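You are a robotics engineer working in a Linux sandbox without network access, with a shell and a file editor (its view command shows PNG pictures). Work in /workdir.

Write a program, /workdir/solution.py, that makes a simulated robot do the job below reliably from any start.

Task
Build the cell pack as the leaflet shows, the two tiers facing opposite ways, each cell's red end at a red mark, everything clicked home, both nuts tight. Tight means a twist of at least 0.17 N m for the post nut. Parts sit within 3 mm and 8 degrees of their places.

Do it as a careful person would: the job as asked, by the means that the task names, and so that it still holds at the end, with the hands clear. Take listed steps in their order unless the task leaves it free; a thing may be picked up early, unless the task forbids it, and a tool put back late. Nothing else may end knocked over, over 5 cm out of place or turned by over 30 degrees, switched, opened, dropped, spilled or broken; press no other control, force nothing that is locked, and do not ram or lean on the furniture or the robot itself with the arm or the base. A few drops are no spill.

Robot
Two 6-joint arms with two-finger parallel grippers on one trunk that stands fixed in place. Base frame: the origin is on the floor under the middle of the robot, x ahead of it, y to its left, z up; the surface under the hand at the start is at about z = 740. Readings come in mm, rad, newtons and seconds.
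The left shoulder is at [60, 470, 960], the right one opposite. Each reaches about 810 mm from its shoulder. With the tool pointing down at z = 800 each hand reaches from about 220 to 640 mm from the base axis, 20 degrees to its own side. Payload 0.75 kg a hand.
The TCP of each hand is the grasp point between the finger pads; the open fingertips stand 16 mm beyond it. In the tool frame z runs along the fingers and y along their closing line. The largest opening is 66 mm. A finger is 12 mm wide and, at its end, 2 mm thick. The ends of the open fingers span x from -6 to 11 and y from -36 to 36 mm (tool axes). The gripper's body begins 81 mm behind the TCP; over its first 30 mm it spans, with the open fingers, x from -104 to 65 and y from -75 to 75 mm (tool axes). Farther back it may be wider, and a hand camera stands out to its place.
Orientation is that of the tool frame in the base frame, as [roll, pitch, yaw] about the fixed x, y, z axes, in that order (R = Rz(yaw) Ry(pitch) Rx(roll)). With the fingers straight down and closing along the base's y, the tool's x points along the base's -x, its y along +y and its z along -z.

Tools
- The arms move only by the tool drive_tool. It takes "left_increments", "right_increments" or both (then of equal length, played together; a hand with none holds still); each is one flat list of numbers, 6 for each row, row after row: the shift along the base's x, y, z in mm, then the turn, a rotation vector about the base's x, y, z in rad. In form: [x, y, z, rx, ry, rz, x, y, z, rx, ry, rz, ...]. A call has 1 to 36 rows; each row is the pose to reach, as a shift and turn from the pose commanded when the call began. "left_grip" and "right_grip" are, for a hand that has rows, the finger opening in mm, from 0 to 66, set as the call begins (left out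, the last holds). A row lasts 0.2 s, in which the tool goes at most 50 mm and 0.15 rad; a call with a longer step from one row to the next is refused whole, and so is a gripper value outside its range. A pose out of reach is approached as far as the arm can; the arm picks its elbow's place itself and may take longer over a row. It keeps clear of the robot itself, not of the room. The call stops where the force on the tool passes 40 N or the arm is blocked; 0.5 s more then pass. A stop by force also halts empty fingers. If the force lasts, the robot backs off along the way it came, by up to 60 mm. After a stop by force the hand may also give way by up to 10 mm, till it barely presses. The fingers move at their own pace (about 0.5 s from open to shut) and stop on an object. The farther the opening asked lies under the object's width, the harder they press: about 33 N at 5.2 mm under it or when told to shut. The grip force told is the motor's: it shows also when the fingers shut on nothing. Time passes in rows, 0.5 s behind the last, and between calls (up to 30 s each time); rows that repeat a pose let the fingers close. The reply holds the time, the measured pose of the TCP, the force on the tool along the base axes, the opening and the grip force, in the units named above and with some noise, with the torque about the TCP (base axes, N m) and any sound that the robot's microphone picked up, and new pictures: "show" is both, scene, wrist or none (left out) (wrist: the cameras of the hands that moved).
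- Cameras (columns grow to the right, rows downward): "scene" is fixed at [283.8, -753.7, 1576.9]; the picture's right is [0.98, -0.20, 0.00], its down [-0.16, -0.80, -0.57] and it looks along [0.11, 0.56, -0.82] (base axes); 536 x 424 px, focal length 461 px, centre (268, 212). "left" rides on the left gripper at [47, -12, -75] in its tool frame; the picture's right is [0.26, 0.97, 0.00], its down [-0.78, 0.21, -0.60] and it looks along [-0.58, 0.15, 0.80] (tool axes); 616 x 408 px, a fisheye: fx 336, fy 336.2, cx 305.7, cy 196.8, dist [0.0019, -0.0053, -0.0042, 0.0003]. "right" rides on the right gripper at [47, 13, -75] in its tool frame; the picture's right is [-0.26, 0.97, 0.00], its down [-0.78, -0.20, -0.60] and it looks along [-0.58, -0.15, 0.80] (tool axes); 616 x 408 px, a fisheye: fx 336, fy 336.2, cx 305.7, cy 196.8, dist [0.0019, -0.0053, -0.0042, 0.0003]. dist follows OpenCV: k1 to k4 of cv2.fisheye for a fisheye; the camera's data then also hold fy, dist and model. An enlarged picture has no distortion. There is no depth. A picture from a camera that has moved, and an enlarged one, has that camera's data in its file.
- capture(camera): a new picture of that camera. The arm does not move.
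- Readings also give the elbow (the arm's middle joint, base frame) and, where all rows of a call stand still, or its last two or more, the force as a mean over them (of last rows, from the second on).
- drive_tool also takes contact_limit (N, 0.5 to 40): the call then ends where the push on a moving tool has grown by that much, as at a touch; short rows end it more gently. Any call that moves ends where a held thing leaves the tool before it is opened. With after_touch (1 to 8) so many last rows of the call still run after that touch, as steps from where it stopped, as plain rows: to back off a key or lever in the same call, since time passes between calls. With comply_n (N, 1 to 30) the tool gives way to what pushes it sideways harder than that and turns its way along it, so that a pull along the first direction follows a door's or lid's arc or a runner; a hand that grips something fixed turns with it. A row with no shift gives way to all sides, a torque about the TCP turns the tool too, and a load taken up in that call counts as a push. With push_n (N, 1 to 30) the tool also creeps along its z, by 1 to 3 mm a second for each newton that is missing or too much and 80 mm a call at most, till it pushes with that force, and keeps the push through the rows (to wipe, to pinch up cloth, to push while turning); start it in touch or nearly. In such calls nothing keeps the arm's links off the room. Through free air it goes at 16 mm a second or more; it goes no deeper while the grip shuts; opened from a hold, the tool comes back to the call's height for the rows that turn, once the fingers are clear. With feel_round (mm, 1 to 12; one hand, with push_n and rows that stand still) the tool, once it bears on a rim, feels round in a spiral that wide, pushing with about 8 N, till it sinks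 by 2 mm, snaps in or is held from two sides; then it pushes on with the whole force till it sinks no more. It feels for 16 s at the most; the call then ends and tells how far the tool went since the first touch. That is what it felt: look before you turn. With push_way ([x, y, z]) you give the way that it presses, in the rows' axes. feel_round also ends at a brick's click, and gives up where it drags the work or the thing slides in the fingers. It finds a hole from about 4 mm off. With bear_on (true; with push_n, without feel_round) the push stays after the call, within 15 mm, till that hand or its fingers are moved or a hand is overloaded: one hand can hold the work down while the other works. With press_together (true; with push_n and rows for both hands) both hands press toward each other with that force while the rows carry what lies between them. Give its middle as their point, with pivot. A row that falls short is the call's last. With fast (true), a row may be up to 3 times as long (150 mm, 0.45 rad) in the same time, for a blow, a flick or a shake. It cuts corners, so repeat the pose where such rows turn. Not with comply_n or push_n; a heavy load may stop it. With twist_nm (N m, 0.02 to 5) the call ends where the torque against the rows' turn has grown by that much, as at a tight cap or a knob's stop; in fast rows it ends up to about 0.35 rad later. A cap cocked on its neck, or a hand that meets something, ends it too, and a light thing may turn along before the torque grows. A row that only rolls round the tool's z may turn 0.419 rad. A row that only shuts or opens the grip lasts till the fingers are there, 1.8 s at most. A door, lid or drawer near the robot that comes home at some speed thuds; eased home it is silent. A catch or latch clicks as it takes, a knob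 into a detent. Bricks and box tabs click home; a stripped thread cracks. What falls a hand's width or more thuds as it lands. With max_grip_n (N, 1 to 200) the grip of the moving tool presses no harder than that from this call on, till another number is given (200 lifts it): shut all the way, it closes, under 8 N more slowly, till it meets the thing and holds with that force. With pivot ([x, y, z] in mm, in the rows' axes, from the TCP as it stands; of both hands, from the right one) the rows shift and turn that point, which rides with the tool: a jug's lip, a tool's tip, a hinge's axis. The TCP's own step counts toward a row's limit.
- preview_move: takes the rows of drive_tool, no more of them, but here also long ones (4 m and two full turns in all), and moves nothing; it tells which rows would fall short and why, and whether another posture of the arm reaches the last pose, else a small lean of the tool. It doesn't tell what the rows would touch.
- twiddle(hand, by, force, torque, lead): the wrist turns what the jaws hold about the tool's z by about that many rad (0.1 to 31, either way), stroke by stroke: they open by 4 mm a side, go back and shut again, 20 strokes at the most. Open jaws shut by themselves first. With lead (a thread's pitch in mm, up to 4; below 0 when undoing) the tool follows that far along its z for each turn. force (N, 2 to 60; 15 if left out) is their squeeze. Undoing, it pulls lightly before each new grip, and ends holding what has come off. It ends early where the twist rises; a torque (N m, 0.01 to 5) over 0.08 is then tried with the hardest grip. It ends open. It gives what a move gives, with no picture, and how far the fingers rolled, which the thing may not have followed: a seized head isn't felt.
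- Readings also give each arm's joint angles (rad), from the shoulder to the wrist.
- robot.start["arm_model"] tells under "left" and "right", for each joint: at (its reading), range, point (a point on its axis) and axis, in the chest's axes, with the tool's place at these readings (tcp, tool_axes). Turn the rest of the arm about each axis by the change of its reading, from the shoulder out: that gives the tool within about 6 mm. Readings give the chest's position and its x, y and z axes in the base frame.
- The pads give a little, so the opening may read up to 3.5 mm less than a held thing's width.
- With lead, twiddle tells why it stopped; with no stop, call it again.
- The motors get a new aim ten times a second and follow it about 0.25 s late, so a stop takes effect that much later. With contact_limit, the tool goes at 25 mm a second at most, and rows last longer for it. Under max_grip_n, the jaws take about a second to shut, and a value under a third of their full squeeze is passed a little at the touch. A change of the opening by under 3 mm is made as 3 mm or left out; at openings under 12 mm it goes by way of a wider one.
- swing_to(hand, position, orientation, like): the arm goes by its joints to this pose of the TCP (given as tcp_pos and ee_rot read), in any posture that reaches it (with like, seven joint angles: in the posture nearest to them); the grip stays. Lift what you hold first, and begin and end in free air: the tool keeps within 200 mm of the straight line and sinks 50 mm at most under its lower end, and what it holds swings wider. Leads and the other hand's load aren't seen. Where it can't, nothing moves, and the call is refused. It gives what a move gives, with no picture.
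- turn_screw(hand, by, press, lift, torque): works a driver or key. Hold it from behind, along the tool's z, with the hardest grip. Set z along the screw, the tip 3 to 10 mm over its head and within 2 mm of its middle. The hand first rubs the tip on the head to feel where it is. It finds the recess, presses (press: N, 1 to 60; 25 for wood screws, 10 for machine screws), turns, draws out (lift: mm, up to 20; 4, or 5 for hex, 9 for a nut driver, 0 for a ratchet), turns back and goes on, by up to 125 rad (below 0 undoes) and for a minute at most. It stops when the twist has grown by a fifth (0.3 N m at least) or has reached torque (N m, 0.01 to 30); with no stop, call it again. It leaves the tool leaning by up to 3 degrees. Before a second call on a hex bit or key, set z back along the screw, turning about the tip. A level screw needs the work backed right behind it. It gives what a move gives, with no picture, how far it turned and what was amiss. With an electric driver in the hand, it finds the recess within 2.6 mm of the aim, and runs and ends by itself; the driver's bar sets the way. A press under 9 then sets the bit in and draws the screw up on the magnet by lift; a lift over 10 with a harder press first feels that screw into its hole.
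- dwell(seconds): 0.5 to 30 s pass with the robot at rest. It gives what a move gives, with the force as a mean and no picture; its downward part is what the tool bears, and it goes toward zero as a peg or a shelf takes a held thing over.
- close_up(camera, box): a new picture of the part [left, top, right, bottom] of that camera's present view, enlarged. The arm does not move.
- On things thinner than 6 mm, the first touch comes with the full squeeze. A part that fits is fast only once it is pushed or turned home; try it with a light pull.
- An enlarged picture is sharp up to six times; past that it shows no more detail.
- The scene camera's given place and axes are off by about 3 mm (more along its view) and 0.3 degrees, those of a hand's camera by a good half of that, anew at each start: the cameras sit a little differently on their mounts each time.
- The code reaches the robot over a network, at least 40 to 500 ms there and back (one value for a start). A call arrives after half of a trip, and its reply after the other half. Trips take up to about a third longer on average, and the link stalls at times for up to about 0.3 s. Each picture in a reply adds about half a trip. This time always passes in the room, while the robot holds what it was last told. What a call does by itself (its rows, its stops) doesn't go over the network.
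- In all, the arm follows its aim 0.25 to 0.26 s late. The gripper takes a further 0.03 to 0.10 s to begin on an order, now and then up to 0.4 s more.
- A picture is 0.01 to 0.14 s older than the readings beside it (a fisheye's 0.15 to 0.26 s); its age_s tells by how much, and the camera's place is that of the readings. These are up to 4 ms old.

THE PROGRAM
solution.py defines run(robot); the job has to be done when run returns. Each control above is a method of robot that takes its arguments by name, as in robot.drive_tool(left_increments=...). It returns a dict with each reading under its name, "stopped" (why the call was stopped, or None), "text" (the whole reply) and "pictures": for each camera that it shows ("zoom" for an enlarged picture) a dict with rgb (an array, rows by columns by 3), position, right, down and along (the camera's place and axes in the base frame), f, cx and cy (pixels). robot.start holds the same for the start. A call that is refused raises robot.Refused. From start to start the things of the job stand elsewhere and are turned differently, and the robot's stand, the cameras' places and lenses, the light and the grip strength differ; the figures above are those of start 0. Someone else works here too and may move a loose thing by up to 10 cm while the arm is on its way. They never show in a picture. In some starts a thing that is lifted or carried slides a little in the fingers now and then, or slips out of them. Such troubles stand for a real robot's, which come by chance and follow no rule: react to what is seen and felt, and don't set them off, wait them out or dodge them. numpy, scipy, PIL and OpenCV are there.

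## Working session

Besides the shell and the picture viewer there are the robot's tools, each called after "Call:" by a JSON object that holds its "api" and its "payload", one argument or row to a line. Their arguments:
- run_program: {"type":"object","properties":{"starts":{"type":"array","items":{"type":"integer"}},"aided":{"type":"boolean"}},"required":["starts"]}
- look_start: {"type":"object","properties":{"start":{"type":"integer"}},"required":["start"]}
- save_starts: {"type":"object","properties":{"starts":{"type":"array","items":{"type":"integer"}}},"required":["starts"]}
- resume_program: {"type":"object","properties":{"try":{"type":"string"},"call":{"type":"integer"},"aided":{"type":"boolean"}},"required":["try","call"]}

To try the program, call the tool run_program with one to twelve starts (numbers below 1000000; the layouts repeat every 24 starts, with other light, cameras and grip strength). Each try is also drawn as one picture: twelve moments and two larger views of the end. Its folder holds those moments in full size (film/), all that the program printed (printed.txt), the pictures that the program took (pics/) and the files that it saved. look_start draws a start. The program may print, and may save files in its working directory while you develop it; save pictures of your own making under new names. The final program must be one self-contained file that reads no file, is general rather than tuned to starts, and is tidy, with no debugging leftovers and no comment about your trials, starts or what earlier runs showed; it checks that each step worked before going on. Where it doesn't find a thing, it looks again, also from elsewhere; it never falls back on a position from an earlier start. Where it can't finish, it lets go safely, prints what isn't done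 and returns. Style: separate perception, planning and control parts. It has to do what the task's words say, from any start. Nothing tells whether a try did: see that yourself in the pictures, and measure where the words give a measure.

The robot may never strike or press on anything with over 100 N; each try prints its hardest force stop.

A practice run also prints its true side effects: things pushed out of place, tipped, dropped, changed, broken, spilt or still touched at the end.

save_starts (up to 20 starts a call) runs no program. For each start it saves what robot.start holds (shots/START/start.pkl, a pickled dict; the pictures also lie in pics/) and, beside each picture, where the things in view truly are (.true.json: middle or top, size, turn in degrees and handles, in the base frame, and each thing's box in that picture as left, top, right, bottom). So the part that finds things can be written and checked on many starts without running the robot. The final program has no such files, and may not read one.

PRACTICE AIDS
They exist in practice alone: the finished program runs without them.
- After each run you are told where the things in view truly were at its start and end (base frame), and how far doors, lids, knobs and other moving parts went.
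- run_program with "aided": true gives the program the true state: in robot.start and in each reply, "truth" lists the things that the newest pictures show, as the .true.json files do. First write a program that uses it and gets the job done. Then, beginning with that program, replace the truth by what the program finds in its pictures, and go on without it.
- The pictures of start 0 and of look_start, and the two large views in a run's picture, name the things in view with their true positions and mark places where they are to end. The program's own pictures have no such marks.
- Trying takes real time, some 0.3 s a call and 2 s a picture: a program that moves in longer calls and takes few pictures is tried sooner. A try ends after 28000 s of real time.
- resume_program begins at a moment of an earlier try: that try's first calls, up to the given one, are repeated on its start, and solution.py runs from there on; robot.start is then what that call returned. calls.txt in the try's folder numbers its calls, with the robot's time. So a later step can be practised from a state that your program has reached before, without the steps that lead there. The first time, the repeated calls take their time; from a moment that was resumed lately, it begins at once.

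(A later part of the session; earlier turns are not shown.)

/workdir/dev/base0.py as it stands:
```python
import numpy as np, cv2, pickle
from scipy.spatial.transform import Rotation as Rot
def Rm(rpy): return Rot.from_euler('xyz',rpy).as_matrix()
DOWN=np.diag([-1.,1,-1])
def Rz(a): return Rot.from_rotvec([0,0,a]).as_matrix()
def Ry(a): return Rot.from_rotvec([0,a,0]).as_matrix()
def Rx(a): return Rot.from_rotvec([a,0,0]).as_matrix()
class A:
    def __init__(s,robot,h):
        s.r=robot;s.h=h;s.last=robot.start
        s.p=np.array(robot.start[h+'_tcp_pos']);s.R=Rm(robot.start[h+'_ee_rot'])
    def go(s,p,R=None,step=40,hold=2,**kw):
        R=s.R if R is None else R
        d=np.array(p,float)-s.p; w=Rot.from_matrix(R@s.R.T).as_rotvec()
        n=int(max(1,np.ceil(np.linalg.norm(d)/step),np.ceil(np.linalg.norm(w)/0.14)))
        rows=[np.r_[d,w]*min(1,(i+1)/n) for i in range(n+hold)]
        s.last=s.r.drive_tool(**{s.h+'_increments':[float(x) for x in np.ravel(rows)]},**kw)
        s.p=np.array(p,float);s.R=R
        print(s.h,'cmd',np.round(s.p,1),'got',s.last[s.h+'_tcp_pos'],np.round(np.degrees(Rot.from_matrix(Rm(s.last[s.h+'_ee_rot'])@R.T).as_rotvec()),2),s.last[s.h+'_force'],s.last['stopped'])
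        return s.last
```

Call:
{"api": "run_program", "payload": {
  "starts": [0],
  "aided": true
}}

```text
start 0: the program ran to its end; ended at 19 s after 9 calls; force stops 0; side effects: none; picture: runs/003_start0/film.png
truly, at the start (base frame, mm): pack base middle [520.0, -122.0, 782.0], turned -91.0 degrees; upper cell holder middle [527.0, 148.0, 761.0], turned 89.0 degrees; fuse deck middle [519.0, -392.0, 767.0], turned -91.0 degrees; lithium cell middle [333.0, 23.0, 759.0], turned 10.0 degrees; lithium cell middle [442.0, 91.0, 759.0], turned 15.0 degrees; lithium cell middle [377.0, 131.0, 759.0], turned 89.0 degrees; lithium cell middle [266.0, 127.0, 749.0], turned 0.0 degrees; lithium cell middle [334.0, 272.0, 759.0], turned 149.0 degrees; lithium cell middle [427.0, 278.0, 759.0], turned -144.0 degrees; lithium cell middle [308.0, -295.0, 759.0], turned -87.0 degrees; lithium cell middle [370.0, -332.0, 759.0], turned -91.0 degrees; lithium cell middle [255.0, -393.0, 749.0], turned 32.0 degrees; lithium cell middle [369.0, -408.0, 759.0], turned -91.0 degrees; lithium cell middle [441.0, -463.0, 759.0], turned 166.0 degrees; lithium cell middle [291.0, -506.0, 749.0], turned 177.0 degrees; post nut middle [401.0, -210.0, 758.0], turned 174.0 degrees
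truly, at the end (base frame, mm): pack base middle [520.0, -122.0, 782.0], turned -91.0 degrees; upper cell holder middle [527.0, 148.0, 761.0], turned 89.0 degrees; fuse deck middle [519.0, -392.0, 767.0], turned -91.0 degrees; lithium cell middle [333.0, 23.0, 759.0], turned 10.0 degrees; lithium cell middle [442.0, 91.0, 759.0], turned 15.0 degrees; lithium cell middle [377.0, 131.0, 759.0], turned 89.0 degrees; lithium cell middle [266.0, 127.0, 749.0], turned 0.0 degrees; lithium cell middle [334.0, 272.0, 759.0], turned 149.0 degrees; lithium cell middle [427.0, 278.0, 759.0], turned -144.0 degrees; lithium cell middle [308.0, -295.0, 759.0], turned -87.0 degrees; lithium cell middle [370.0, -332.0, 759.0], turned -91.0 degrees; lithium cell middle [255.0, -393.0, 749.0], turned 32.0 degrees; lithium cell middle [369.0, -408.0, 759.0], turned -91.0 degrees; lithium cell middle [441.0, -463.0, 759.0], turned 166.0 degrees; lithium cell middle [291.0, -506.0, 749.0], turned 177.0 degrees; post nut middle [401.0, -210.0, 758.0], turned 174.0 degrees
'foot_top_z': [748.0, 770.0]}, {'name': 'lithium cell', 'centre': [377.0, 131.0, 759.0], 'size': [18.0, 65.0, 18.0], 'yaw': 89.0, 'tilt': 2, 'foot_top_z': [750.0, 769.0]}, {'name': 'lithium cell', 'centre': [266.0, 127.0, 749.0], 'size': [18.0, 65.0, 18.0], 'yaw': 0.0, 'tilt': 102, 'foot_top_z': [738.0, 760.0]}, {'name': 'lithium cell', 'centre': [334.0, 272.0, 759.0], 'size': [18.0, 65.0, 18.0], 'yaw': 149.0, 'tilt': 11, 'foot_top_z': [748.0, 770.0]}, {'name': 'lithium cell', 'centre': [427.0, 278.0, 759.0], 'size': [18.0, 65.0, 18.0], 'yaw': -144.0, 'tilt': 11, 'foot_top_z': [748.0, 770.0]}, {'name': 'lithium cell', 'centre': [308.0, -295.0, 759.0], 'size': [18.0, 65.0, 18.0], 'yaw': -87.0, 'tilt': 21, 'foot_top_z': [738.0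, 779.0]}, {'name': 'lithium cell', 'centre': [370.0, -332.0, 759.0], 'size': [18.0, 65.0, 18.0], 'yaw': -91.0, 'tilt': 2, 'foot_top_z': [750.0, 769.0]}, {'name': 'lithium cell', 'centre': [255.0, -393.0, 749.0], 'size': [18.0, 65.0, 18.0], 'yaw': 32.0, 'tilt': 33, 'foot_top_z': [736.0, 762.0]}, {'name': 'lithium cell', 'centre': [369.0, -408.0, 759.0], 'size': [18.0, 65.0, 18.0], 'yaw': -91.0, 'tilt': 2, 'foot_top_z': [750.0, 769.0]}, {'name': 'lithium cell', 'centre': [441.0, -463.0, 759.0], 'size': [18.0, 65.0, 18.0], 'yaw': 166.0, 'tilt': 11, 'foot_top_z': [748.0, 770.0]}, {'name': 'lithium cell', 'centre': [291.0, -506.0, 749.0], 'size': [18.0, 65.0, 18.0], 'yaw': 177.0, 'tilt': 34, 'foot_top_z': [736.0, 762.0]}, {'name': 'post nut', 'centre': [401.0, -210.0, 758.0], 'size': [24.0, 23.0, 17.0], 'yaw': 174.0, 'tilt': 0, 'foot_top_z': [750.0, 767.0]}]}
1.60 times; it has an f, cx and cy of its own
{'position': array([ 420.1, -140.5, 1006.4]), 'right': array([0.2223, 0.9688, 0.1094]), 'down': array([ 0.4471, -0.2011,  0.8715]), 'along': array([ 0.8664, -0.1449, -0.4779]), 'f': 538.2, 'cx': 309.5, 'cy': 497.2, 'age_s': 0.22, 'rgb': (616, 616, 3)}
right cmd [ 500. -150. 1000.] got [496.8, -151.2, 998.6] [0.03 0.06 0.27] [-14.3, -10.7, -5.1] None
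right cmd [ 500. -150. 1000.] got [498.3, -150.7, 1002.6] [ 0.49 -0.74 -0.08] [0.0, 0.4, 2.4] None
right cmd [ 500. -122.  900.] got [494.6, -127.7, 880.8] [-1.    2.12 -0.19] [-3.0, -2.7, -4.4] None
right cmd [ 400. -122.  900.] got [396.8, -124.8, 885.0] [-1.07  1.2   0.03] [12.2, 12.3, -0.2] None
right cmd [ 520. -392.  880.] got [515.5, -393.9, 882.3] [ 0.38  0.17 -0.02] [-15.0, -1.7, -0.4] None
left cmd [527. 148. 880.] got [524.6, 150.0, 882.3] [-0.49  0.   -0.02] [-17.8, 11.9, -1.5] None
```

```bash
cd /workdir; ls runs/003_start0 runs/003_start0/*/; cat runs/003_start0/calls.txt | cut -c1-300; head -c 2500 runs/003_start0/printed.txt
```

```text
runs/003_start0:
calls.txt
film
film.png
pics
printed.txt
solution.py

runs/003_start0/film/:
00_0s.png
01_0s.png
02_4s.png
03_4s.png
04_4s.png
05_11s.png
06_11s.png
07_18s.png
08_18s.png
09_18s.png
10_19s.png
11_19s.png

runs/003_start0/pics/:
000_left.json
000_left.png
000_right.json
000_right.png
000_scene.json
000_scene.png
002_right.json
002_right.png
002_scene.json
002_scene.png
003_zoom.json
003_zoom.png
004_right.json
004_right.png
005_right.json
005_right.png
006_right.json
006_right.png
008_right.json
008_right.png
009_right.json
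009_right.png
010_left.json
010_left.png
1 2.1 s drive_tool
2 4.5 s drive_tool
3 5.1 s close_up
4 7.1 s drive_tool
5 8.8 s drive_tool
6 10.8 s drive_tool
7 12.8 s drive_tool
8 15.7 s drive_tool
9 18.5 s drive_tool
left cmd [ 340.  250. 1010.] got [340.2, 248.9, 1010.3] [0.49 0.69 0.2 ] [9.5, -8.5, 3.1] None
right cmd [ 500. -150.  960.] got [494.9, -152.5, 958.8] [-0.08  0.46  0.57] [-12.4, -9.2, -1.5] None
t: 4.5
left_tcp_pos: [340.0, 249.2, 1010.2]
left_ee_rot: [3.133, -0.014, -3.138]
left_force: [9.4, -6.8, 2.1]
left_mean force: [7.8, -7.17, 1.72]
left_wrist_torque: [0.16, 0.03, 0.04]
left_finger_gap: 66.0
left_grip_force: 0.1
left_joint angles: [0.667, 0.014, 0.0, 1.721, 0.002, 1.422, 0.67]
left_elbow: [109.9, 430.1, 1259.1]
right_tcp_pos: [494.9, -152.5, 958.8]
right_ee_rot: [-3.14, 0.442, -3.131]
right_force: [-12.4, -9.2, -1.5]
right_mean force: [-11.09, -9.71, -2.35]
right_wrist_torque: [-0.13, 0.27, -0.07]
right_finger_gap: 66.0
right_grip_force: 0.0
right_joint angles: [0.737, 0.433, 0.0, 1.368, -0.339, 1.03, 0.857]
right_elbow: [193.0, -349.1, 1207.0]
right joints allow a turn about the tool's z of: [2.094, -3.84]
chest position: [-0.0, -0.1, 959.9]
chest axes: [[1.0, 0.0, 0.0], [0.0, 1.0, 0.0], [0.0, 0.0, 1.0]]
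{'stopped': None, 't': 4.5, 'left_tcp_pos': [340.0, 249.2, 1010.2], 'left_ee_rot': [3.133, -0.014, -3.138], 'left_force': [9.4, -6.8, 2.1], 'left_mean force': [7.8, -7.17, 1.72], 'left_wrist_torque': [0.16, 0.03, 0.04], 'left_finger_gap': 66.0, 'left_grip_force': 0.1, 'left_joint angles': [0.667, 0.014, 0.0, 1.721, 0.002, 1.422, 0.67], 'left_elbow': [109.9, 430.1, 1259.1], 'right_tcp_pos': [494.9, -152.5, 958.8], 'right_ee_rot': [-3.14, 0.442, -3.131], 'right_force': [-12.4, -9.2, -1.5], 'right_mean force': [-11.09, -9.71, -2.35], 'right_wrist_torque': [-0.13, 0.27, -0.07], 'right_finger_gap': 66.0, 'right_grip_force': 0.0, 'right_joint angles': [0.737, 0.433, 0.0, 1.368, -0.339, 1.03, 0.857], 'right_elbow': [193.0, -349.1, 1207.0], "right joints allow a turn about the tool's z of": [2.094, -3.84], 'chest position': [-0.0, -0.1, 959.9], 'chest axes': [[1.0, 0.0, 0.0], [0.0, 1.0, 0.0], [0.0, 0.0, 1.0]], 'truth': [{'name': 'pack base', 'centre': [520.0, -122.0, 782.0], 'size': [236.0, 106.0, 64.0], 'yaw': -91.0, 'tilt': 0, 'foot_top_z': [750.0, 814.0]}, {'name': 'upper cell holder', 'centre': [527.0, 148.0, 761.0], 'size': [222.0, 88.0, 23.0], 'yaw': 89.0, 'tilt': 0, 'foot_top_z': [750.0, 773.0]}, {'name': 'fuse deck', 'centre': [519.0, -392.0, 767.0], 'size': [222.0, 88.0, 19.0], 'yaw': -91.0, 'tilt': 0, 'foot_top_z': [758.0, 777.0]}, {'name': 'lithium cell', 'centre': [333.0, 23.0, 759.0], 'size': [18.0, 65.0, 18.0], 'yaw': 10.0, 'tilt': 11, 'foot
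```

View /workdir/runs/003_start0/pics/002_right.png

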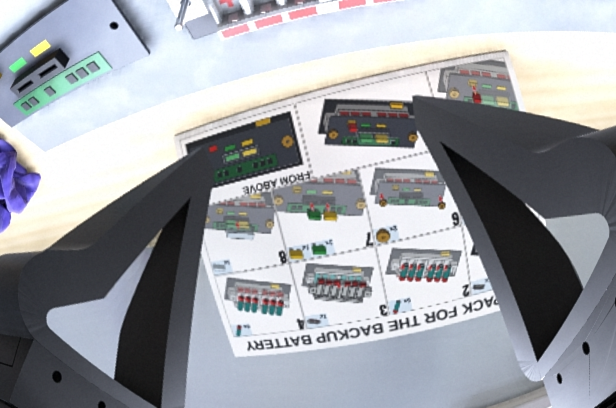

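View /workdir/runs/003_start0/pics/003_zoom.png

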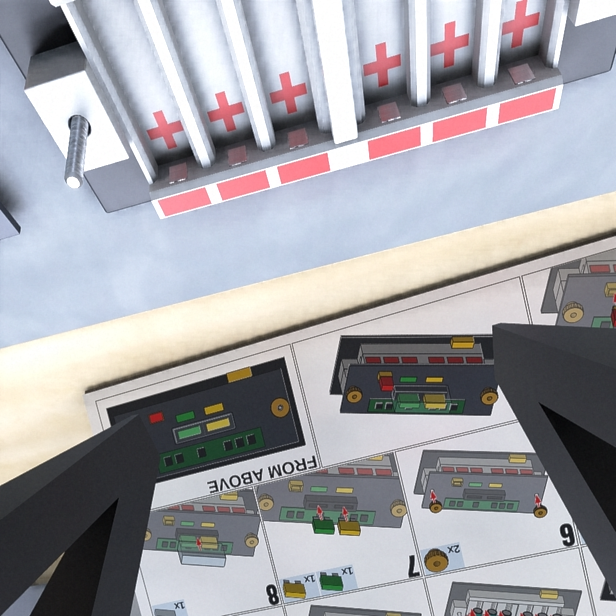

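View /workdir/runs/003_start0/pics/008_right.png

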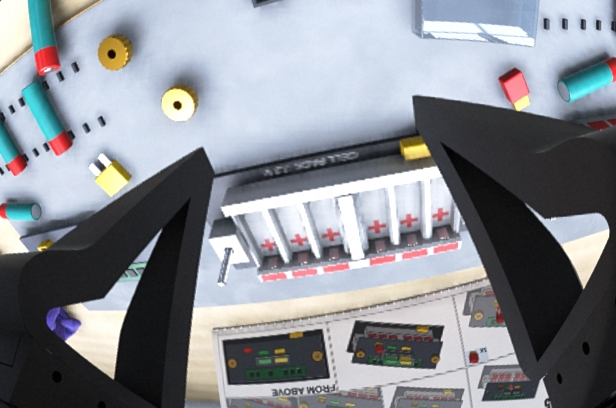

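View /workdir/runs/003_start0/film.png

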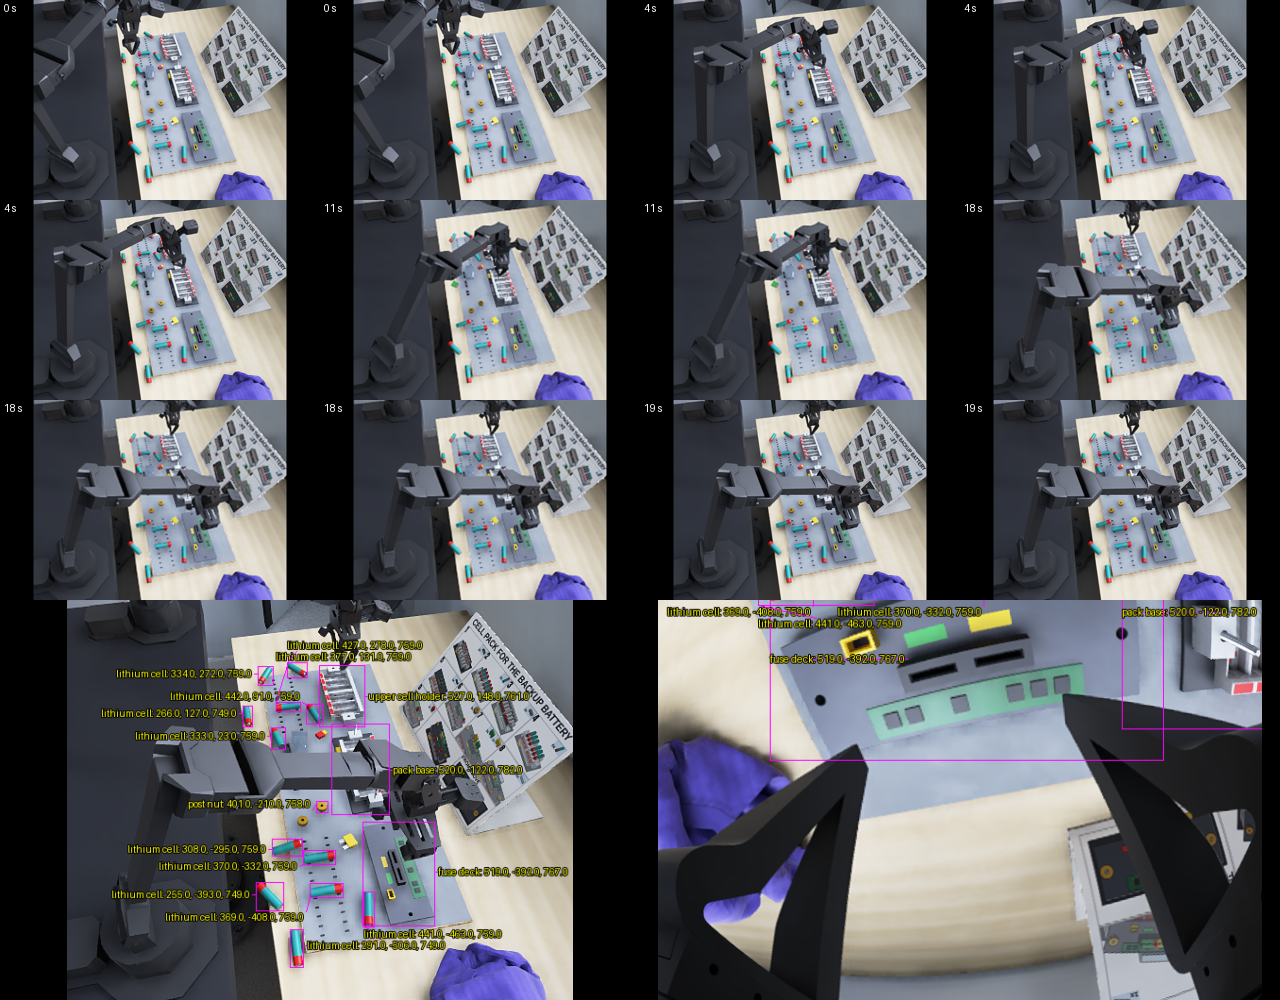

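```bash
cd /workdir; cat dev/base0.py > solution.py; cat >> solution.py <<'EOF'
def run(robot):
    L=A(robot,'left');R=A(robot,'right')
    L.go([340,300,1010],DOWN)
    for y in (-60,-190):
        r=R.go([520,y,990],Ry(-0.75)@DOWN,show='wrist')
        for box in ([200,20,410,230],[200,190,410,400]):
            r=robot.close_up(camera='right',box=box)
    for y in (-20,-120,-220):
        r=R.go([560,y,1010],Ry(-1.0)@DOWN,show='wrist')
        for box in ([200,0,410,210],):
            r=robot.close_up(camera='right',box=box)
EOF
```

```text
(no output)
```

Call:
{"api": "run_program", "payload": {
  "starts": [0]
}}

```text
start 0: the program ran to its end; ended at 17 s after 13 calls; force stops 0; side effects: none; picture: runs/004_start0/film.png
truly, at the start (base frame, mm): pack base middle [520.0, -122.0, 782.0], turned -91.0 degrees; upper cell holder middle [527.0, 148.0, 761.0], turned 89.0 degrees; fuse deck middle [519.0, -392.0, 767.0], turned -91.0 degrees; lithium cell middle [333.0, 23.0, 759.0], turned 10.0 degrees; lithium cell middle [442.0, 91.0, 759.0], turned 15.0 degrees; lithium cell middle [377.0, 131.0, 759.0], turned 89.0 degrees; lithium cell middle [266.0, 127.0, 749.0], turned 0.0 degrees; lithium cell middle [334.0, 272.0, 759.0], turned 149.0 degrees; lithium cell middle [427.0, 278.0, 759.0], turned -144.0 degrees; lithium cell middle [308.0, -295.0, 759.0], turned -87.0 degrees; lithium cell middle [370.0, -332.0, 759.0], turned -91.0 degrees; lithium cell middle [255.0, -393.0, 749.0], turned 32.0 degrees; lithium cell middle [369.0, -408.0, 759.0], turned -91.0 degrees; lithium cell middle [441.0, -463.0, 759.0], turned 166.0 degrees; lithium cell middle [291.0, -506.0, 749.0], turned 177.0 degrees; post nut middle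 [401.0, -210.0, 758.0], turned 174.0 degrees
truly, at the end (base frame, mm): pack base middle [520.0, -122.0, 782.0], turned -91.0 degrees; upper cell holder middle [527.0, 148.0, 761.0], turned 89.0 degrees; fuse deck middle [519.0, -392.0, 767.0], turned -91.0 degrees; lithium cell middle [333.0, 23.0, 759.0], turned 10.0 degrees; lithium cell middle [442.0, 91.0, 759.0], turned 15.0 degrees; lithium cell middle [377.0, 131.0, 759.0], turned 89.0 degrees; lithium cell middle [266.0, 127.0, 749.0], turned 0.0 degrees; lithium cell middle [334.0, 272.0, 759.0], turned 149.0 degrees; lithium cell middle [427.0, 278.0, 759.0], turned -144.0 degrees; lithium cell middle [308.0, -295.0, 759.0], turned -87.0 degrees; lithium cell middle [370.0, -332.0, 759.0], turned -91.0 degrees; lithium cell middle [255.0, -393.0, 749.0], turned 32.0 degrees; lithium cell middle [369.0, -408.0, 759.0], turned -91.0 degrees; lithium cell middle [441.0, -463.0, 759.0], turned 166.0 degrees; lithium cell middle [291.0, -506.0, 749.0], turned 177.0 degrees; post nut middle [401.0, -210.0, 758.0], turned 174.0 degrees
left cmd [ 340.  300. 1010.] got [339.5, 297.7, 1011.0] [0.03 0.69 0.21] [9.7, -7.1, 3.4] None
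right cmd [520. -60. 990.] got [517.3, -61.9, 986.5] [-0.28  0.46  0.47] [-8.2, -9.0, -1.0] None
right cmd [ 520. -190.  990.] got [518.4, -189.3, 975.7] [-0.67  1.26  0.18] [11.0, 10.7, 1.4] None
right cmd [ 560.  -20. 1010.] got [560.0, -22.8, 1002.3] [-0.64  0.28  0.7 ] [-12.7, -19.1, -3.7] None
right cmd [ 560. -120. 1010.] got [559.9, -119.4, 989.3] [-1.56  1.17  0.46] [11.5, 14.7, -0.4] None
right cmd [ 560. -220. 1010.] got [559.1, -218.1, 992.9] [-0.89  1.36  0.49] [11.2, 9.6, -0.3] None
```

```bash
cd /workdir; ls runs/004_start0/pics/*.png; python3 -c "
import cv2,glob,numpy as np
fs=sorted(glob.glob('runs/004_start0/pics/*zoom.png'))
ims=[cv2.imread(f)[::-1,::-1] for f in fs]
print([i.shape for i in ims])
cv2.imwrite('v/a.png',np.vstack([np.hstack([ims[1],ims[3]]),np.hstack([ims[0],ims[2]])]))
cv2.imwrite('v/b.png',np.hstack(ims[4:]))
"
```

```text
runs/004_start0/pics/000_left.png
runs/004_start0/pics/000_right.png
runs/004_start0/pics/000_scene.png
runs/004_start0/pics/002_right.png
runs/004_start0/pics/003_zoom.png
runs/004_start0/pics/005_zoom.png
runs/004_start0/pics/006_right.png
runs/004_start0/pics/007_zoom.png
runs/004_start0/pics/008_zoom.png
runs/004_start0/pics/009_right.png
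runs/004_start0/pics/011_zoom.png
runs/004_start0/pics/012_right.png
runs/004_start0/pics/013_zoom.png
runs/004_start0/pics/014_right.png
runs/004_start0/pics/015_zoom.png
[(616, 616, 3), (616, 616, 3), (616, 616, 3), (616, 616, 3), (616, 616, 3), (616, 616, 3), (616, 616, 3)]
```

View /workdir/v/a.png

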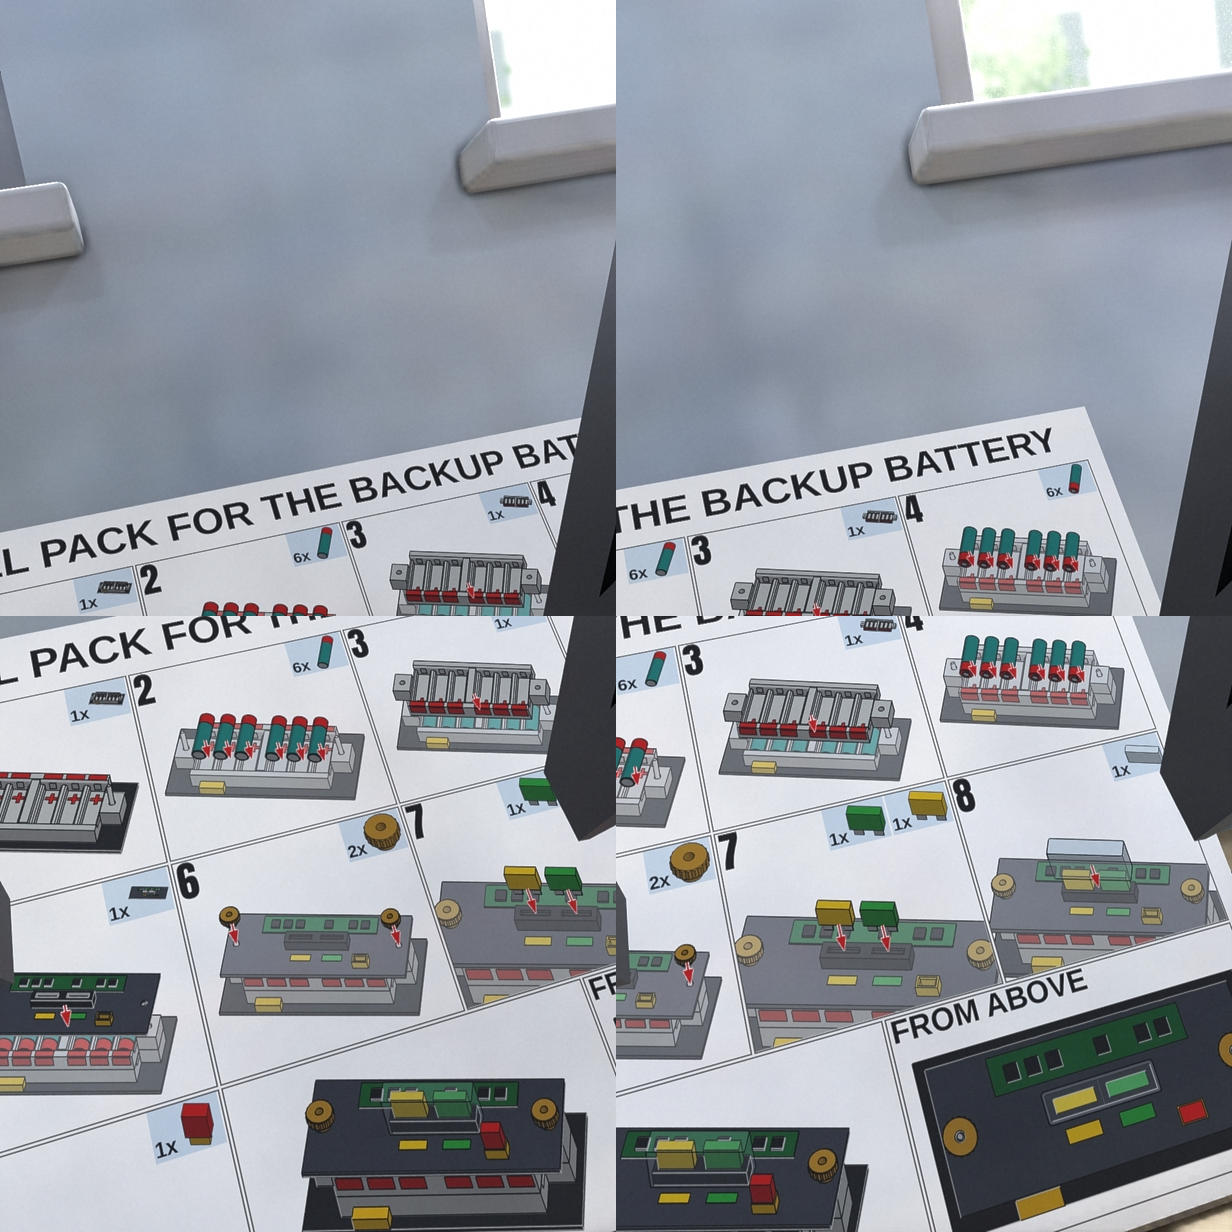

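View /workdir/v/b.png

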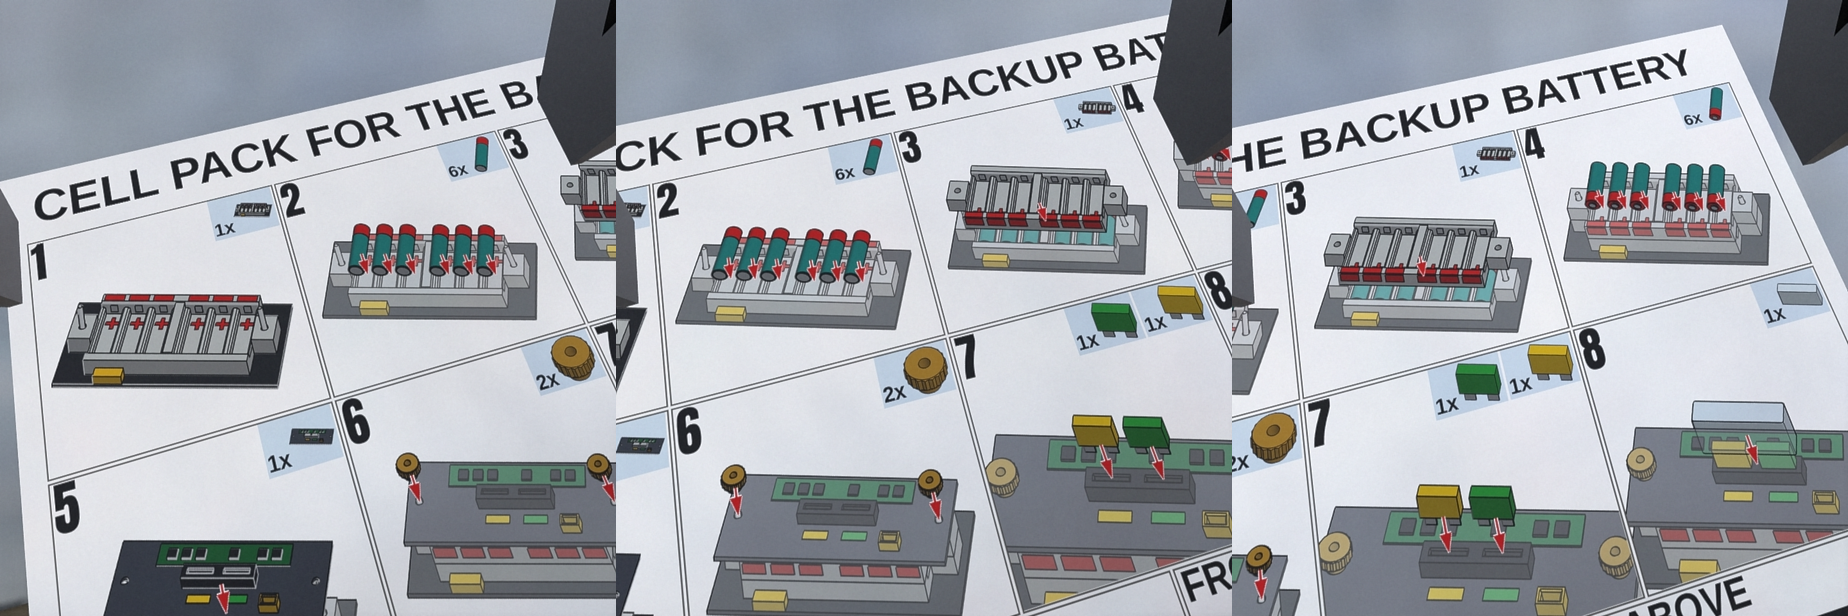

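```bash
cd /workdir; cat >> dev/base0.py <<'EOF'
def pix(pic,P):
    d=np.array(P,float)-pic['position']
    v=np.array([d@pic['right'],d@pic['down'],d@pic['along']])
    r=np.hypot(v[0],v[1]);th=np.arctan2(r,v[2])
    return pic['cx']+pic['f']*th*v[0]/r, pic['cy']+pic['f']*th*v[1]/r
def view(a,P,yaw,pitch,dist,half,zoom=True):
    # camera looks at P through pixel row ~110; pitch tilts tool
    R=Rz(yaw)@Ry(-pitch)@DOWN
    cam=np.array([47,13 if a.h=='right' else -12,-75.])
    tgt=np.array([0,0,40.]); d=(tgt-cam)/np.linalg.norm(tgt-cam)
    p=np.array(P,float)-R@(cam+d*dist)
    a.go(p,R,hold=3)
    got=np.array(a.last[a.h+'_tcp_pos'])
    r=a.go(p+(p-got)*0.5,R,show='wrist')
    u,v=pix(r['pictures'][a.h],P)
    if zoom:
        hw=half/dist*336
        v=max(v,hw)
        a.r.close_up(camera=a.h,box=[int(u-hw),int(v-hw),int(u+hw),int(v+hw)])
EOF
cat dev/base0.py > solution.py; cat >> solution.py <<'EOF'
def run(robot):
    L=A(robot,'left');R=A(robot,'right')
    L.go([340,350,1010],DOWN)
    B=np.array([520,-122,770.])
    view(R,B,0,-0.3,330,125)
    view(R,B+[0,-60,0],0,0.3,200,60)
    view(R,B+[0,60,0],0,0.3,200,60)
    view(R,B+[0,-60,0],1.5,0.5,200,60)
    view(R,B+[0,-60,0],2.6,0,200,60)
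    D=np.array([519,-392,770.])
    R.go([500,-300,950],DOWN)
    view(R,D,0,-0.3,330,125)
    view(R,D,0,-0.3,190,55)
    view(R,D+[0,-50,0],0,0.7,220,70)
    view(R,D+[0,0,0],1.5,0.5,220,70)
    R.go([400,-350,1000],DOWN)
    U=np.array([527,148,765.])
    view(L,U,0,-0.3,330,125)
    view(L,U+[0,60,0],0,0.7,220,60)
    view(L,U+[0,60,0],-1.5,0.7,220,60)
EOF
```

```text
(no output)
```

Call:
{"api": "run_program", "payload": {
  "starts": [0]
}}

```text
start 0: the program ran to its end; ended at 68 s after 39 calls; force stops 0; side effects: none; picture: runs/005_start0/film.png
truly, at the start (base frame, mm): pack base middle [520.0, -122.0, 782.0], turned -91.0 degrees; upper cell holder middle [527.0, 148.0, 761.0], turned 89.0 degrees; fuse deck middle [519.0, -392.0, 767.0], turned -91.0 degrees; lithium cell middle [333.0, 23.0, 759.0], turned 10.0 degrees; lithium cell middle [442.0, 91.0, 759.0], turned 15.0 degrees; lithium cell middle [377.0, 131.0, 759.0], turned 89.0 degrees; lithium cell middle [266.0, 127.0, 749.0], turned 0.0 degrees; lithium cell middle [334.0, 272.0, 759.0], turned 149.0 degrees; lithium cell middle [427.0, 278.0, 759.0], turned -144.0 degrees; lithium cell middle [308.0, -295.0, 759.0], turned -87.0 degrees; lithium cell middle [370.0, -332.0, 759.0], turned -91.0 degrees; lithium cell middle [255.0, -393.0, 749.0], turned 32.0 degrees; lithium cell middle [369.0, -408.0, 759.0], turned -91.0 degrees; lithium cell middle [441.0, -463.0, 759.0], turned 166.0 degrees; lithium cell middle [291.0, -506.0, 749.0], turned 177.0 degrees; post nut middle [401.0, -210.0, 758.0], turned 174.0 degrees
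truly, at the end (base frame, mm): pack base middle [520.0, -122.0, 782.0], turned -91.0 degrees; upper cell holder middle [527.0, 148.0, 761.0], turned 89.0 degrees; fuse deck middle [519.0, -392.0, 767.0], turned -91.0 degrees; lithium cell middle [333.0, 23.0, 759.0], turned 10.0 degrees; lithium cell middle [442.0, 91.0, 759.0], turned 15.0 degrees; lithium cell middle [377.0, 131.0, 759.0], turned 89.0 degrees; lithium cell middle [266.0, 127.0, 749.0], turned 0.0 degrees; lithium cell middle [334.0, 272.0, 759.0], turned 149.0 degrees; lithium cell middle [427.0, 278.0, 759.0], turned -144.0 degrees; lithium cell middle [308.0, -295.0, 759.0], turned -87.0 degrees; lithium cell middle [370.0, -332.0, 759.0], turned -91.0 degrees; lithium cell middle [255.0, -393.0, 749.0], turned 32.0 degrees; lithium cell middle [369.0, -408.0, 759.0], turned -91.0 degrees; lithium cell middle [441.0, -463.0, 759.0], turned 166.0 degrees; lithium cell middle [291.0, -506.0, 749.0], turned 177.0 degrees; post nut middle [401.0, -210.0, 758.0], turned 174.0 degrees
, -126.5, 1039.9] [ 0.37 -6.47 -0.06] [-1.1, 0.2, 0.8] None
right cmd [ 460.8 -174.2  865.9] got [349.7, -217.7, 897.8] [-0.94 -5.1  -0.13] [8.5, 9.3, -0.6] None
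right cmd [ 516.3 -152.4  850. ] got [400.4, -196.3, 889.6] [-0.4  -5.73  0.06] [-7.9, -7.4, -0.8] None
right cmd [460.8 -54.2 865.9] got [345.9, -98.1, 902.5] [-0.3  -5.79 -0.02] [-6.0, -11.5, -0.8] None
right cmd [518.2 -32.2 847.6] got [402.4, -73.8, 884.8] [-0.07 -6.02  0.29] [-8.0, -12.4, 0.0] None
right cmd [ 506.8 -258.4  852.2] got [390.7, -299.6, 892.8] [6.6  0.61 0.26] [-10.1, -1.1, -0.1] None
right cmd [ 564.8 -237.8  831.9] got [449.6, -281.3, 872.9] [6.58 0.46 0.17] [-10.9, -1.6, 1.4] None
right cmd [ 540.2 -203.3  879.1] got [426.4, -246.1, 919.3] [ 2.52  6.85 -0.45] [-11.8, -6.2, -2.4] None
right cmd [ 597.1 -181.8  859. ] got [483.6, -222.9, 897.5] [ 2.53  6.9  -0.22] [-16.6, -8.3, -2.7] None
right cmd [ 500. -300.  950.] got [390.0, -339.5, 985.6] [ 0.41 -5.38  0.62] [10.1, 5.4, 1.5] None
right cmd [ 512.9 -370.7 1011.4] got [401.1, -411.8, 1051.5] [ 0.09 -6.07  0.  ] [-12.4, -1.9, -6.7] None
right cmd [ 568.8 -350.1  991.3] got [455.8, -393.0, 1031.9] [ 0.32 -5.9   0.01] [-13.9, -2.7, -6.4] None
right cmd [ 525.1 -385.2  872.7] got [410.3, -424.9, 905.4] [ 0.42 -4.7  -0.09] [13.3, 2.2, -0.4] None
right cmd [ 582.5 -365.4  856.3] got [465.6, -408.9, 895.8] [ 0.37 -5.9  -0.  ] [-13.9, -2.1, -2.1] None
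right cmd [ 409.5 -432.1  844.5] got [296.4, -470.3, 886.2] [ 0.07 -5.56  0.15] [9.7, -0.3, -0.5] None
right cmd [ 466.  -413.   823.7] got [347.6, -453.7, 864.4] [ 0.52 -5.79  0.29] [-9.4, -3.0, 3.9] None
right cmd [ 502.6 -483.6  864.8] got [386.9, -523.0, 907.5] [6.84 0.77 0.04] [-10.3, 4.7, -0.9] None
right cmd [ 560.4 -463.9  843.4] got [444.9, -502.0, 885.9] [6.86 1.07 0.45] [-11.0, 3.8, 0.8] None
right cmd [ 400. -350. 1000.] got [313.2, -410.1, 1010.7] [ 5.11 -8.48 13.5 ] [1.2, -1.2, -7.5] None
left cmd [ 520.9  128.3 1006.7] got [484.0, 175.0, 1010.3] [-0.46 -3.9   0.45] [-6.1, 4.4, -1.5] None
left cmd [ 539.3  104.9 1004.8] got [484.0, 174.8, 1009.3] [-0.35 -3.78  0.42] [1.1, -0.2, 3.5] None
left cmd [417.3 198.8 839.6] got [361.8, 267.4, 850.6] [-0.91 -4.41 -0.8 ] [2.8, -0.6, 4.5] None
left cmd [445.1 164.6 834.1] got [386.3, 237.6, 842.0] [-0.38 -4.01 -0.82] [-5.0, 6.0, 2.4] None
left cmd [510.1 316.8 839.6] got [406.8, 282.3, 836.8] [-2.02 -2.39 57.92] [7.0, -4.8, -7.8] None
left cmd [561.8 334.  841. ] got [410.3, 285.6, 837.7] [-1.72 -2.31 58.16] [-3.4, 1.7, -5.2] None
```

```bash
cd /workdir; head -5 runs/005_start0/printed.txt; ls runs/005_start0/pics/*.png | xargs -n1 basename | tr '\n' ' '
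```

```text
left cmd [ 340.  350. 1010.] got [339.9, 350.0, 1011.6] [-0.09  0.57 -0.03] [9.9, -5.5, 3.5] None
right cmd [ 513.9 -100.7 1011.4] got [438.5, -126.8, 1038.6] [ 0.08 -6.19 -0.11] [-8.8, -6.4, -3.1] None
right cmd [551.6 -87.6 997.8] got [439.4, -126.5, 1039.9] [ 0.37 -6.47 -0.06] [-1.1, 0.2, 0.8] None
right cmd [ 460.8 -174.2  865.9] got [349.7, -217.7, 897.8] [-0.94 -5.1  -0.13] [8.5, 9.3, -0.6] None
right cmd [ 516.3 -152.4  850. ] got [400.4, -196.3, 889.6] [-0.4  -5.73  0.06] [-7.9, -7.4, -0.8] None
000_left.png 000_right.png 000_scene.png 003_right.png 005_zoom.png 007_right.png 009_zoom.png 011_right.png 012_zoom.png 015_right.png 016_zoom.png 019_right.png 020_zoom.png 024_right.png 025_zoom.png 028_right.png 029_zoom.png 032_right.png 033_zoom.png 036_right.png 037_zoom.png 041_left.png 042_zoom.png 045_left.png 046_zoom.png 048_left.png 050_zoom.png 
```

```bash
cd /workdir; python3 -c "
import json,pickle,numpy as np
for i in range(24):
    d=pickle.load(open(f'shots/{i}/start.pkl','rb'))
    th=json.load(open(f'shots/{i}/pics/000_scene.true.json'))['things']
    b=np.array([t['centre'] for t in th if t['name']=='pack base'][0])
    s=''
    for h in ('left','right'):
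        m=d['arm_model'][h];P=np.array(m['point'])
        s+=f\"{P[1]} {np.linalg.norm(P[3]-P[1]):.1f} {np.linalg.norm(P[5]-P[3]):.1f} {np.linalg.norm(np.array(m['tcp'])-P[5]):.1f} dist base {np.linalg.norm((b-P[1])[:2]):.0f} | \"
    p=d['pictures']
    print(i,b,s, p['left']['f'],p['right']['f'],p['scene']['f'],p['left']['rgb'].shape)
"
```

```text
0 [ 520. -122.  782.] [ 60. 470.   0.] 305.9 299.9 199.7 dist base 750 | [  60. -470.    0.] 305.9 300.0 199.7 dist base 577 |  336.0 336.0 460.7 (408, 616, 3)
1 [527.  53. 782.] [ 60. 470.   0.] 305.8 300.0 199.7 dist base 626 | [  60. -470.    0.] 305.9 300.0 199.8 dist base 701 |  336.0 336.0 582.5 (408, 616, 3)
2 [ 526. -103.  782.] [ 60. 470.   0.] 305.8 300.1 199.7 dist base 739 | [  60. -470.    0.] 305.8 299.9 199.8 dist base 593 |  336.0 336.0 463.8 (408, 616, 3)
3 [524.  44. 782.] [ 60. 470.   0.] 305.9 300.0 199.7 dist base 630 | [  60. -470.    0.] 305.8 300.0 199.7 dist base 692 |  336.0 336.0 466.7 (408, 616, 3)
4 [527. -54. 782.] [ 60. 470.   0.] 305.9 300.0 199.8 dist base 702 | [  60. -470.    0.] 305.9 299.9 199.8 dist base 625 |  336.0 336.0 455.6 (408, 616, 3)
5 [528. -57. 782.] [ 60. 470.   0.] 305.9 299.9 199.8 dist base 705 | [  60. -470.    0.] 305.9 299.9 199.8 dist base 624 |  336.0 336.0 582.5 (408, 616, 3)
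6 [571.  54. 782.] [ 60. 470.   0.] 305.9 300.0 199.8 dist base 659 | [  60. -470.    0.] 305.9 300.0 199.8 dist base 732 |  336.0 336.0 582.5 (408, 616, 3)
7 [ 562. -100.  782.] [ 60. 470.   0.] 305.9 300.0 199.7 dist base 760 | [  60. -470.    0.] 305.9 300.0 199.8 dist base 624 |  336.0 336.0 506.4 (408, 616, 3)
8 [531. -44. 782.] [ 60. 470.   0.] 305.9 299.9 199.8 dist base 697 | [  60. -470.    0.] 305.9 300.0 199.7 dist base 635 |  336.0 336.0 492.8 (408, 616, 3)
9 [528. -42. 782.] [ 60. 470.   0.] 305.9 300.0 199.7 dist base 694 | [  60. -470.    0.] 305.9 300.0 199.7 dist base 634 |  336.0 336.0 582.5 (408, 616, 3)
10 [562.  50. 782.] [ 60. 470.   0.] 305.9 300.0 199.7 dist base 655 | [  60. -470.    0.] 305.8 300.0 199.7 dist base 723 |  336.0 336.0 449.5 (408, 616, 3)
11 [565. -76. 782.] [ 60. 470.   0.] 305.8 300.1 199.8 dist base 744 | [  60. -470.    0.] 305.9 300.0 199.7 dist base 641 |  336.0 336.0 473.8 (408, 616, 3)
12 [ 574. -103.  782.] [ 60. 470.   0.] 305.9 299.9 199.7 dist base 770 | [  60. -470.    0.] 305.9 300.0 199.8 dist base 632 |  336.0 336.0 458.4 (408, 616, 3)
13 [ 576. -111.  782.] [ 60. 470.   0.] 305.8 300.0 199.7 dist base 777 | [  60. -470.    0.] 305.9 300.0 199.7 dist base 629 |  336.0 336.0 582.5 (408, 616, 3)
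14 [530.  34. 782.] [ 60. 470.   0.] 305.9 300.1 199.7 dist base 641 | [  60. -470.    0.] 305.9 300.0 199.8 dist base 689 |  336.0 336.0 582.5 (408, 616, 3)
15 [569. -14. 782.] [ 60. 470.   0.] 305.9 300.0 199.8 dist base 702 | [  60. -470.    0.] 305.8 300.0 199.8 dist base 683 |  336.0 336.0 445.9 (408, 616, 3)
16 [ 579. -161.  782.] [ 60. 470.   0.] 305.9 300.0 199.7 dist base 817 | [  60. -470.    0.] 305.9 299.9 199.7 dist base 604 |  336.0 336.0 474.0 (408, 616, 3)
17 [522. -70. 782.] [ 60. 470.   0.] 305.8 300.1 199.7 dist base 711 | [  60. -470.    0.] 305.9 300.0 199.7 dist base 611 |  336.0 336.0 466.7 (408, 616, 3)
18 [516.  22. 782.] [ 60. 470.   0.] 305.9 300.0 199.8 dist base 639 | [  60. -470.    0.] 305.9 300.0 199.8 dist base 671 |  336.0 336.0 496.0 (408, 616, 3)
19 [527. -32. 782.] [ 60. 470.   0.] 305.8 300.1 199.7 dist base 686 | [  60. -470.    0.] 305.8 300.0 199.7 dist base 640 |  336.0 336.0 582.5 (408, 616, 3)
20 [525. -58. 782.] [ 60. 470.   0.] 305.9 300.0 199.7 dist base 704 | [  60. -470.    0.] 305.9 300.0 199.7 dist base 621 |  336.0 336.0 472.0 (408, 616, 3)
21 [524.  35. 782.] [ 60. 470.   0.] 305.8 300.1 199.7 dist base 636 | [  60. -470.    0.] 305.9 300.0 199.7 dist base 686 |  336.0 336.0 448.0 (408, 616, 3)
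22 [520. -80. 782.] [ 60. 470.   0.] 305.8 300.0 199.7 dist base 717 | [  60. -470.    0.] 305.8 300.0 199.7 dist base 603 |  336.0 336.0 445.7 (408, 616, 3)
23 [576. -34. 782.] [ 60. 470.   0.] 305.8 300.0 199.8 dist base 721 | [  60. -470.    0.] 305.9 300.0 199.8 dist base 676 |  336.0 336.0 582.5 (408, 616, 3)
```

```bash
cd /workdir; cat > dev/kin.py <<'EOF'
import numpy as np
from scipy.spatial.transform import Rotation as Rot
def Rv(w): return Rot.from_rotvec(w).as_matrix()
class Kin:
    def __init__(s,start,h):
        m=start['arm_model'][h]
        idx=[0,1,3,4,5,6]
        s.q0=np.array(m['at'])[idx]; s.rng=np.array(m['range'])[idx]
        s.pt=np.array(m['point'])[idx]+[0,0,960.]
        ax=np.array(m['axis'])[idx]; s.ax=ax/np.linalg.norm(ax,axis=1)[:,None]
        s.tcp=np.array(m['tcp'])+[0,0,960.]
        U,_,V=np.linalg.svd(np.array(m['tool_axes']).T); s.R0=U@V
    def fk(s,q,jac=False):
        R=np.eye(3);t=np.zeros(3);A=[];P=[]
        for i in range(6):
            A.append(R@s.ax[i]);P.append(R@s.pt[i]+t)
            Q=Rv(s.ax[i]*(q[i]-s.q0[i]))
            t=t+R@(s.pt[i]-Q@s.pt[i]);R=R@Q
        p=R@s.tcp+t
        if jac:
            A=np.array(A);P=np.array(P)
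            return p,R@s.R0,np.vstack([np.cross(A,p-P).T,A.T]),A,P
        return p,R@s.R0
EOF
python3 -c "
import pickle,numpy as np,sys
sys.path.insert(0,'dev')
from kin import *
np.set_printoptions(precision=4,suppress=True)
for i in (0,5):
  d=pickle.load(open(f'shots/{i}/start.pkl','rb'))
  for h in ('left','right'):
    k=Kin(d,h)
    p,R,J,A,P=k.fk(np.zeros(6),True)
    print(h,p,R,A,P,sep='\n')
" | head -80
```

```text
left
[ 119.4517  469.9185 1759.6569]
[[ 1.      0.0008 -0.0008]
 [-0.0008  1.     -0.    ]
 [ 0.0008  0.      1.    ]]
[[ 0.      0.     -1.    ]
 [-0.0001  1.      0.    ]
 [-0.0001  1.     -0.    ]
 [ 0.0001  0.     -1.    ]
 [ 0.      1.      0.    ]
 [-0.     -0.     -1.    ]]
[[  60.      470.      912.    ]
 [  60.      470.      960.    ]
 [ 119.5872  469.9817 1260.007 ]
 [ 119.5336  469.9573 1459.9594]
 [ 119.5568  469.9451 1559.9348]
 [ 119.5675  469.9801 1664.6475]]
right
[ 119.5052 -470.1338 1759.7833]
[[ 1.     -0.0008 -0.0008]
 [ 0.0008  1.     -0.0002]
 [ 0.0008  0.0002  1.    ]]
[[ 0.      0.      1.    ]
 [-0.0001  1.      0.    ]
 [-0.0001  1.     -0.    ]
 [-0.     -0.0001  1.    ]
 [-0.0001  1.      0.0001]
 [ 0.     -0.0002  1.    ]]
[[  60.     -470.      911.9   ]
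 [  60.     -470.      960.    ]
 [ 119.5569 -470.0405 1260.0456]
 [ 119.6088 -469.9813 1460.037 ]
 [ 119.5888 -469.99   1560.0703]
 [ 119.5712 -470.028  1664.7768]]
left
[ 119.3225  469.9907 1759.8056]
[[ 1.      0.0009 -0.0009]
 [-0.0009  1.      0.    ]
 [ 0.0009 -0.      1.    ]]
[[ 0.      0.     -1.    ]
 [ 0.      1.      0.    ]
 [ 0.      1.      0.    ]
 [ 0.0001 -0.     -1.    ]
 [ 0.      1.     -0.    ]
 [ 0.0001 -0.     -1.    ]]
[[  60.      470.      912.    ]
 [  60.      470.      960.    ]
 [ 119.5743  470.0275 1260.0405]
 [ 119.5781  470.0505 1459.9808]
 [ 119.5268  470.0318 1559.9866]
 [ 119.4869  469.9642 1664.7973]]
right
[ 119.4278 -470.0181 1759.7507]
[[ 1.     -0.0008 -0.0008]
 [ 0.0008  1.     -0.0001]
 [ 0.0008  0.0001  1.    ]]
[[ 0.      0.      1.    ]
 [ 0.0001  1.      0.    ]
 [ 0.0001  1.     -0.    ]
 [ 0.      0.      1.    ]
 [ 0.      1.      0.    ]
 [ 0.     -0.0001  1.    ]]
[[  60.     -470.      911.9   ]
 [  60.     -470.      960.    ]
 [ 119.579  -469.9761 1259.9924]
 [ 119.5242 -470.0202 1459.959 ]
 [ 119.5467 -470.0423 1559.9407]
 [ 119.5236 -470.0013 1664.7463]]
```

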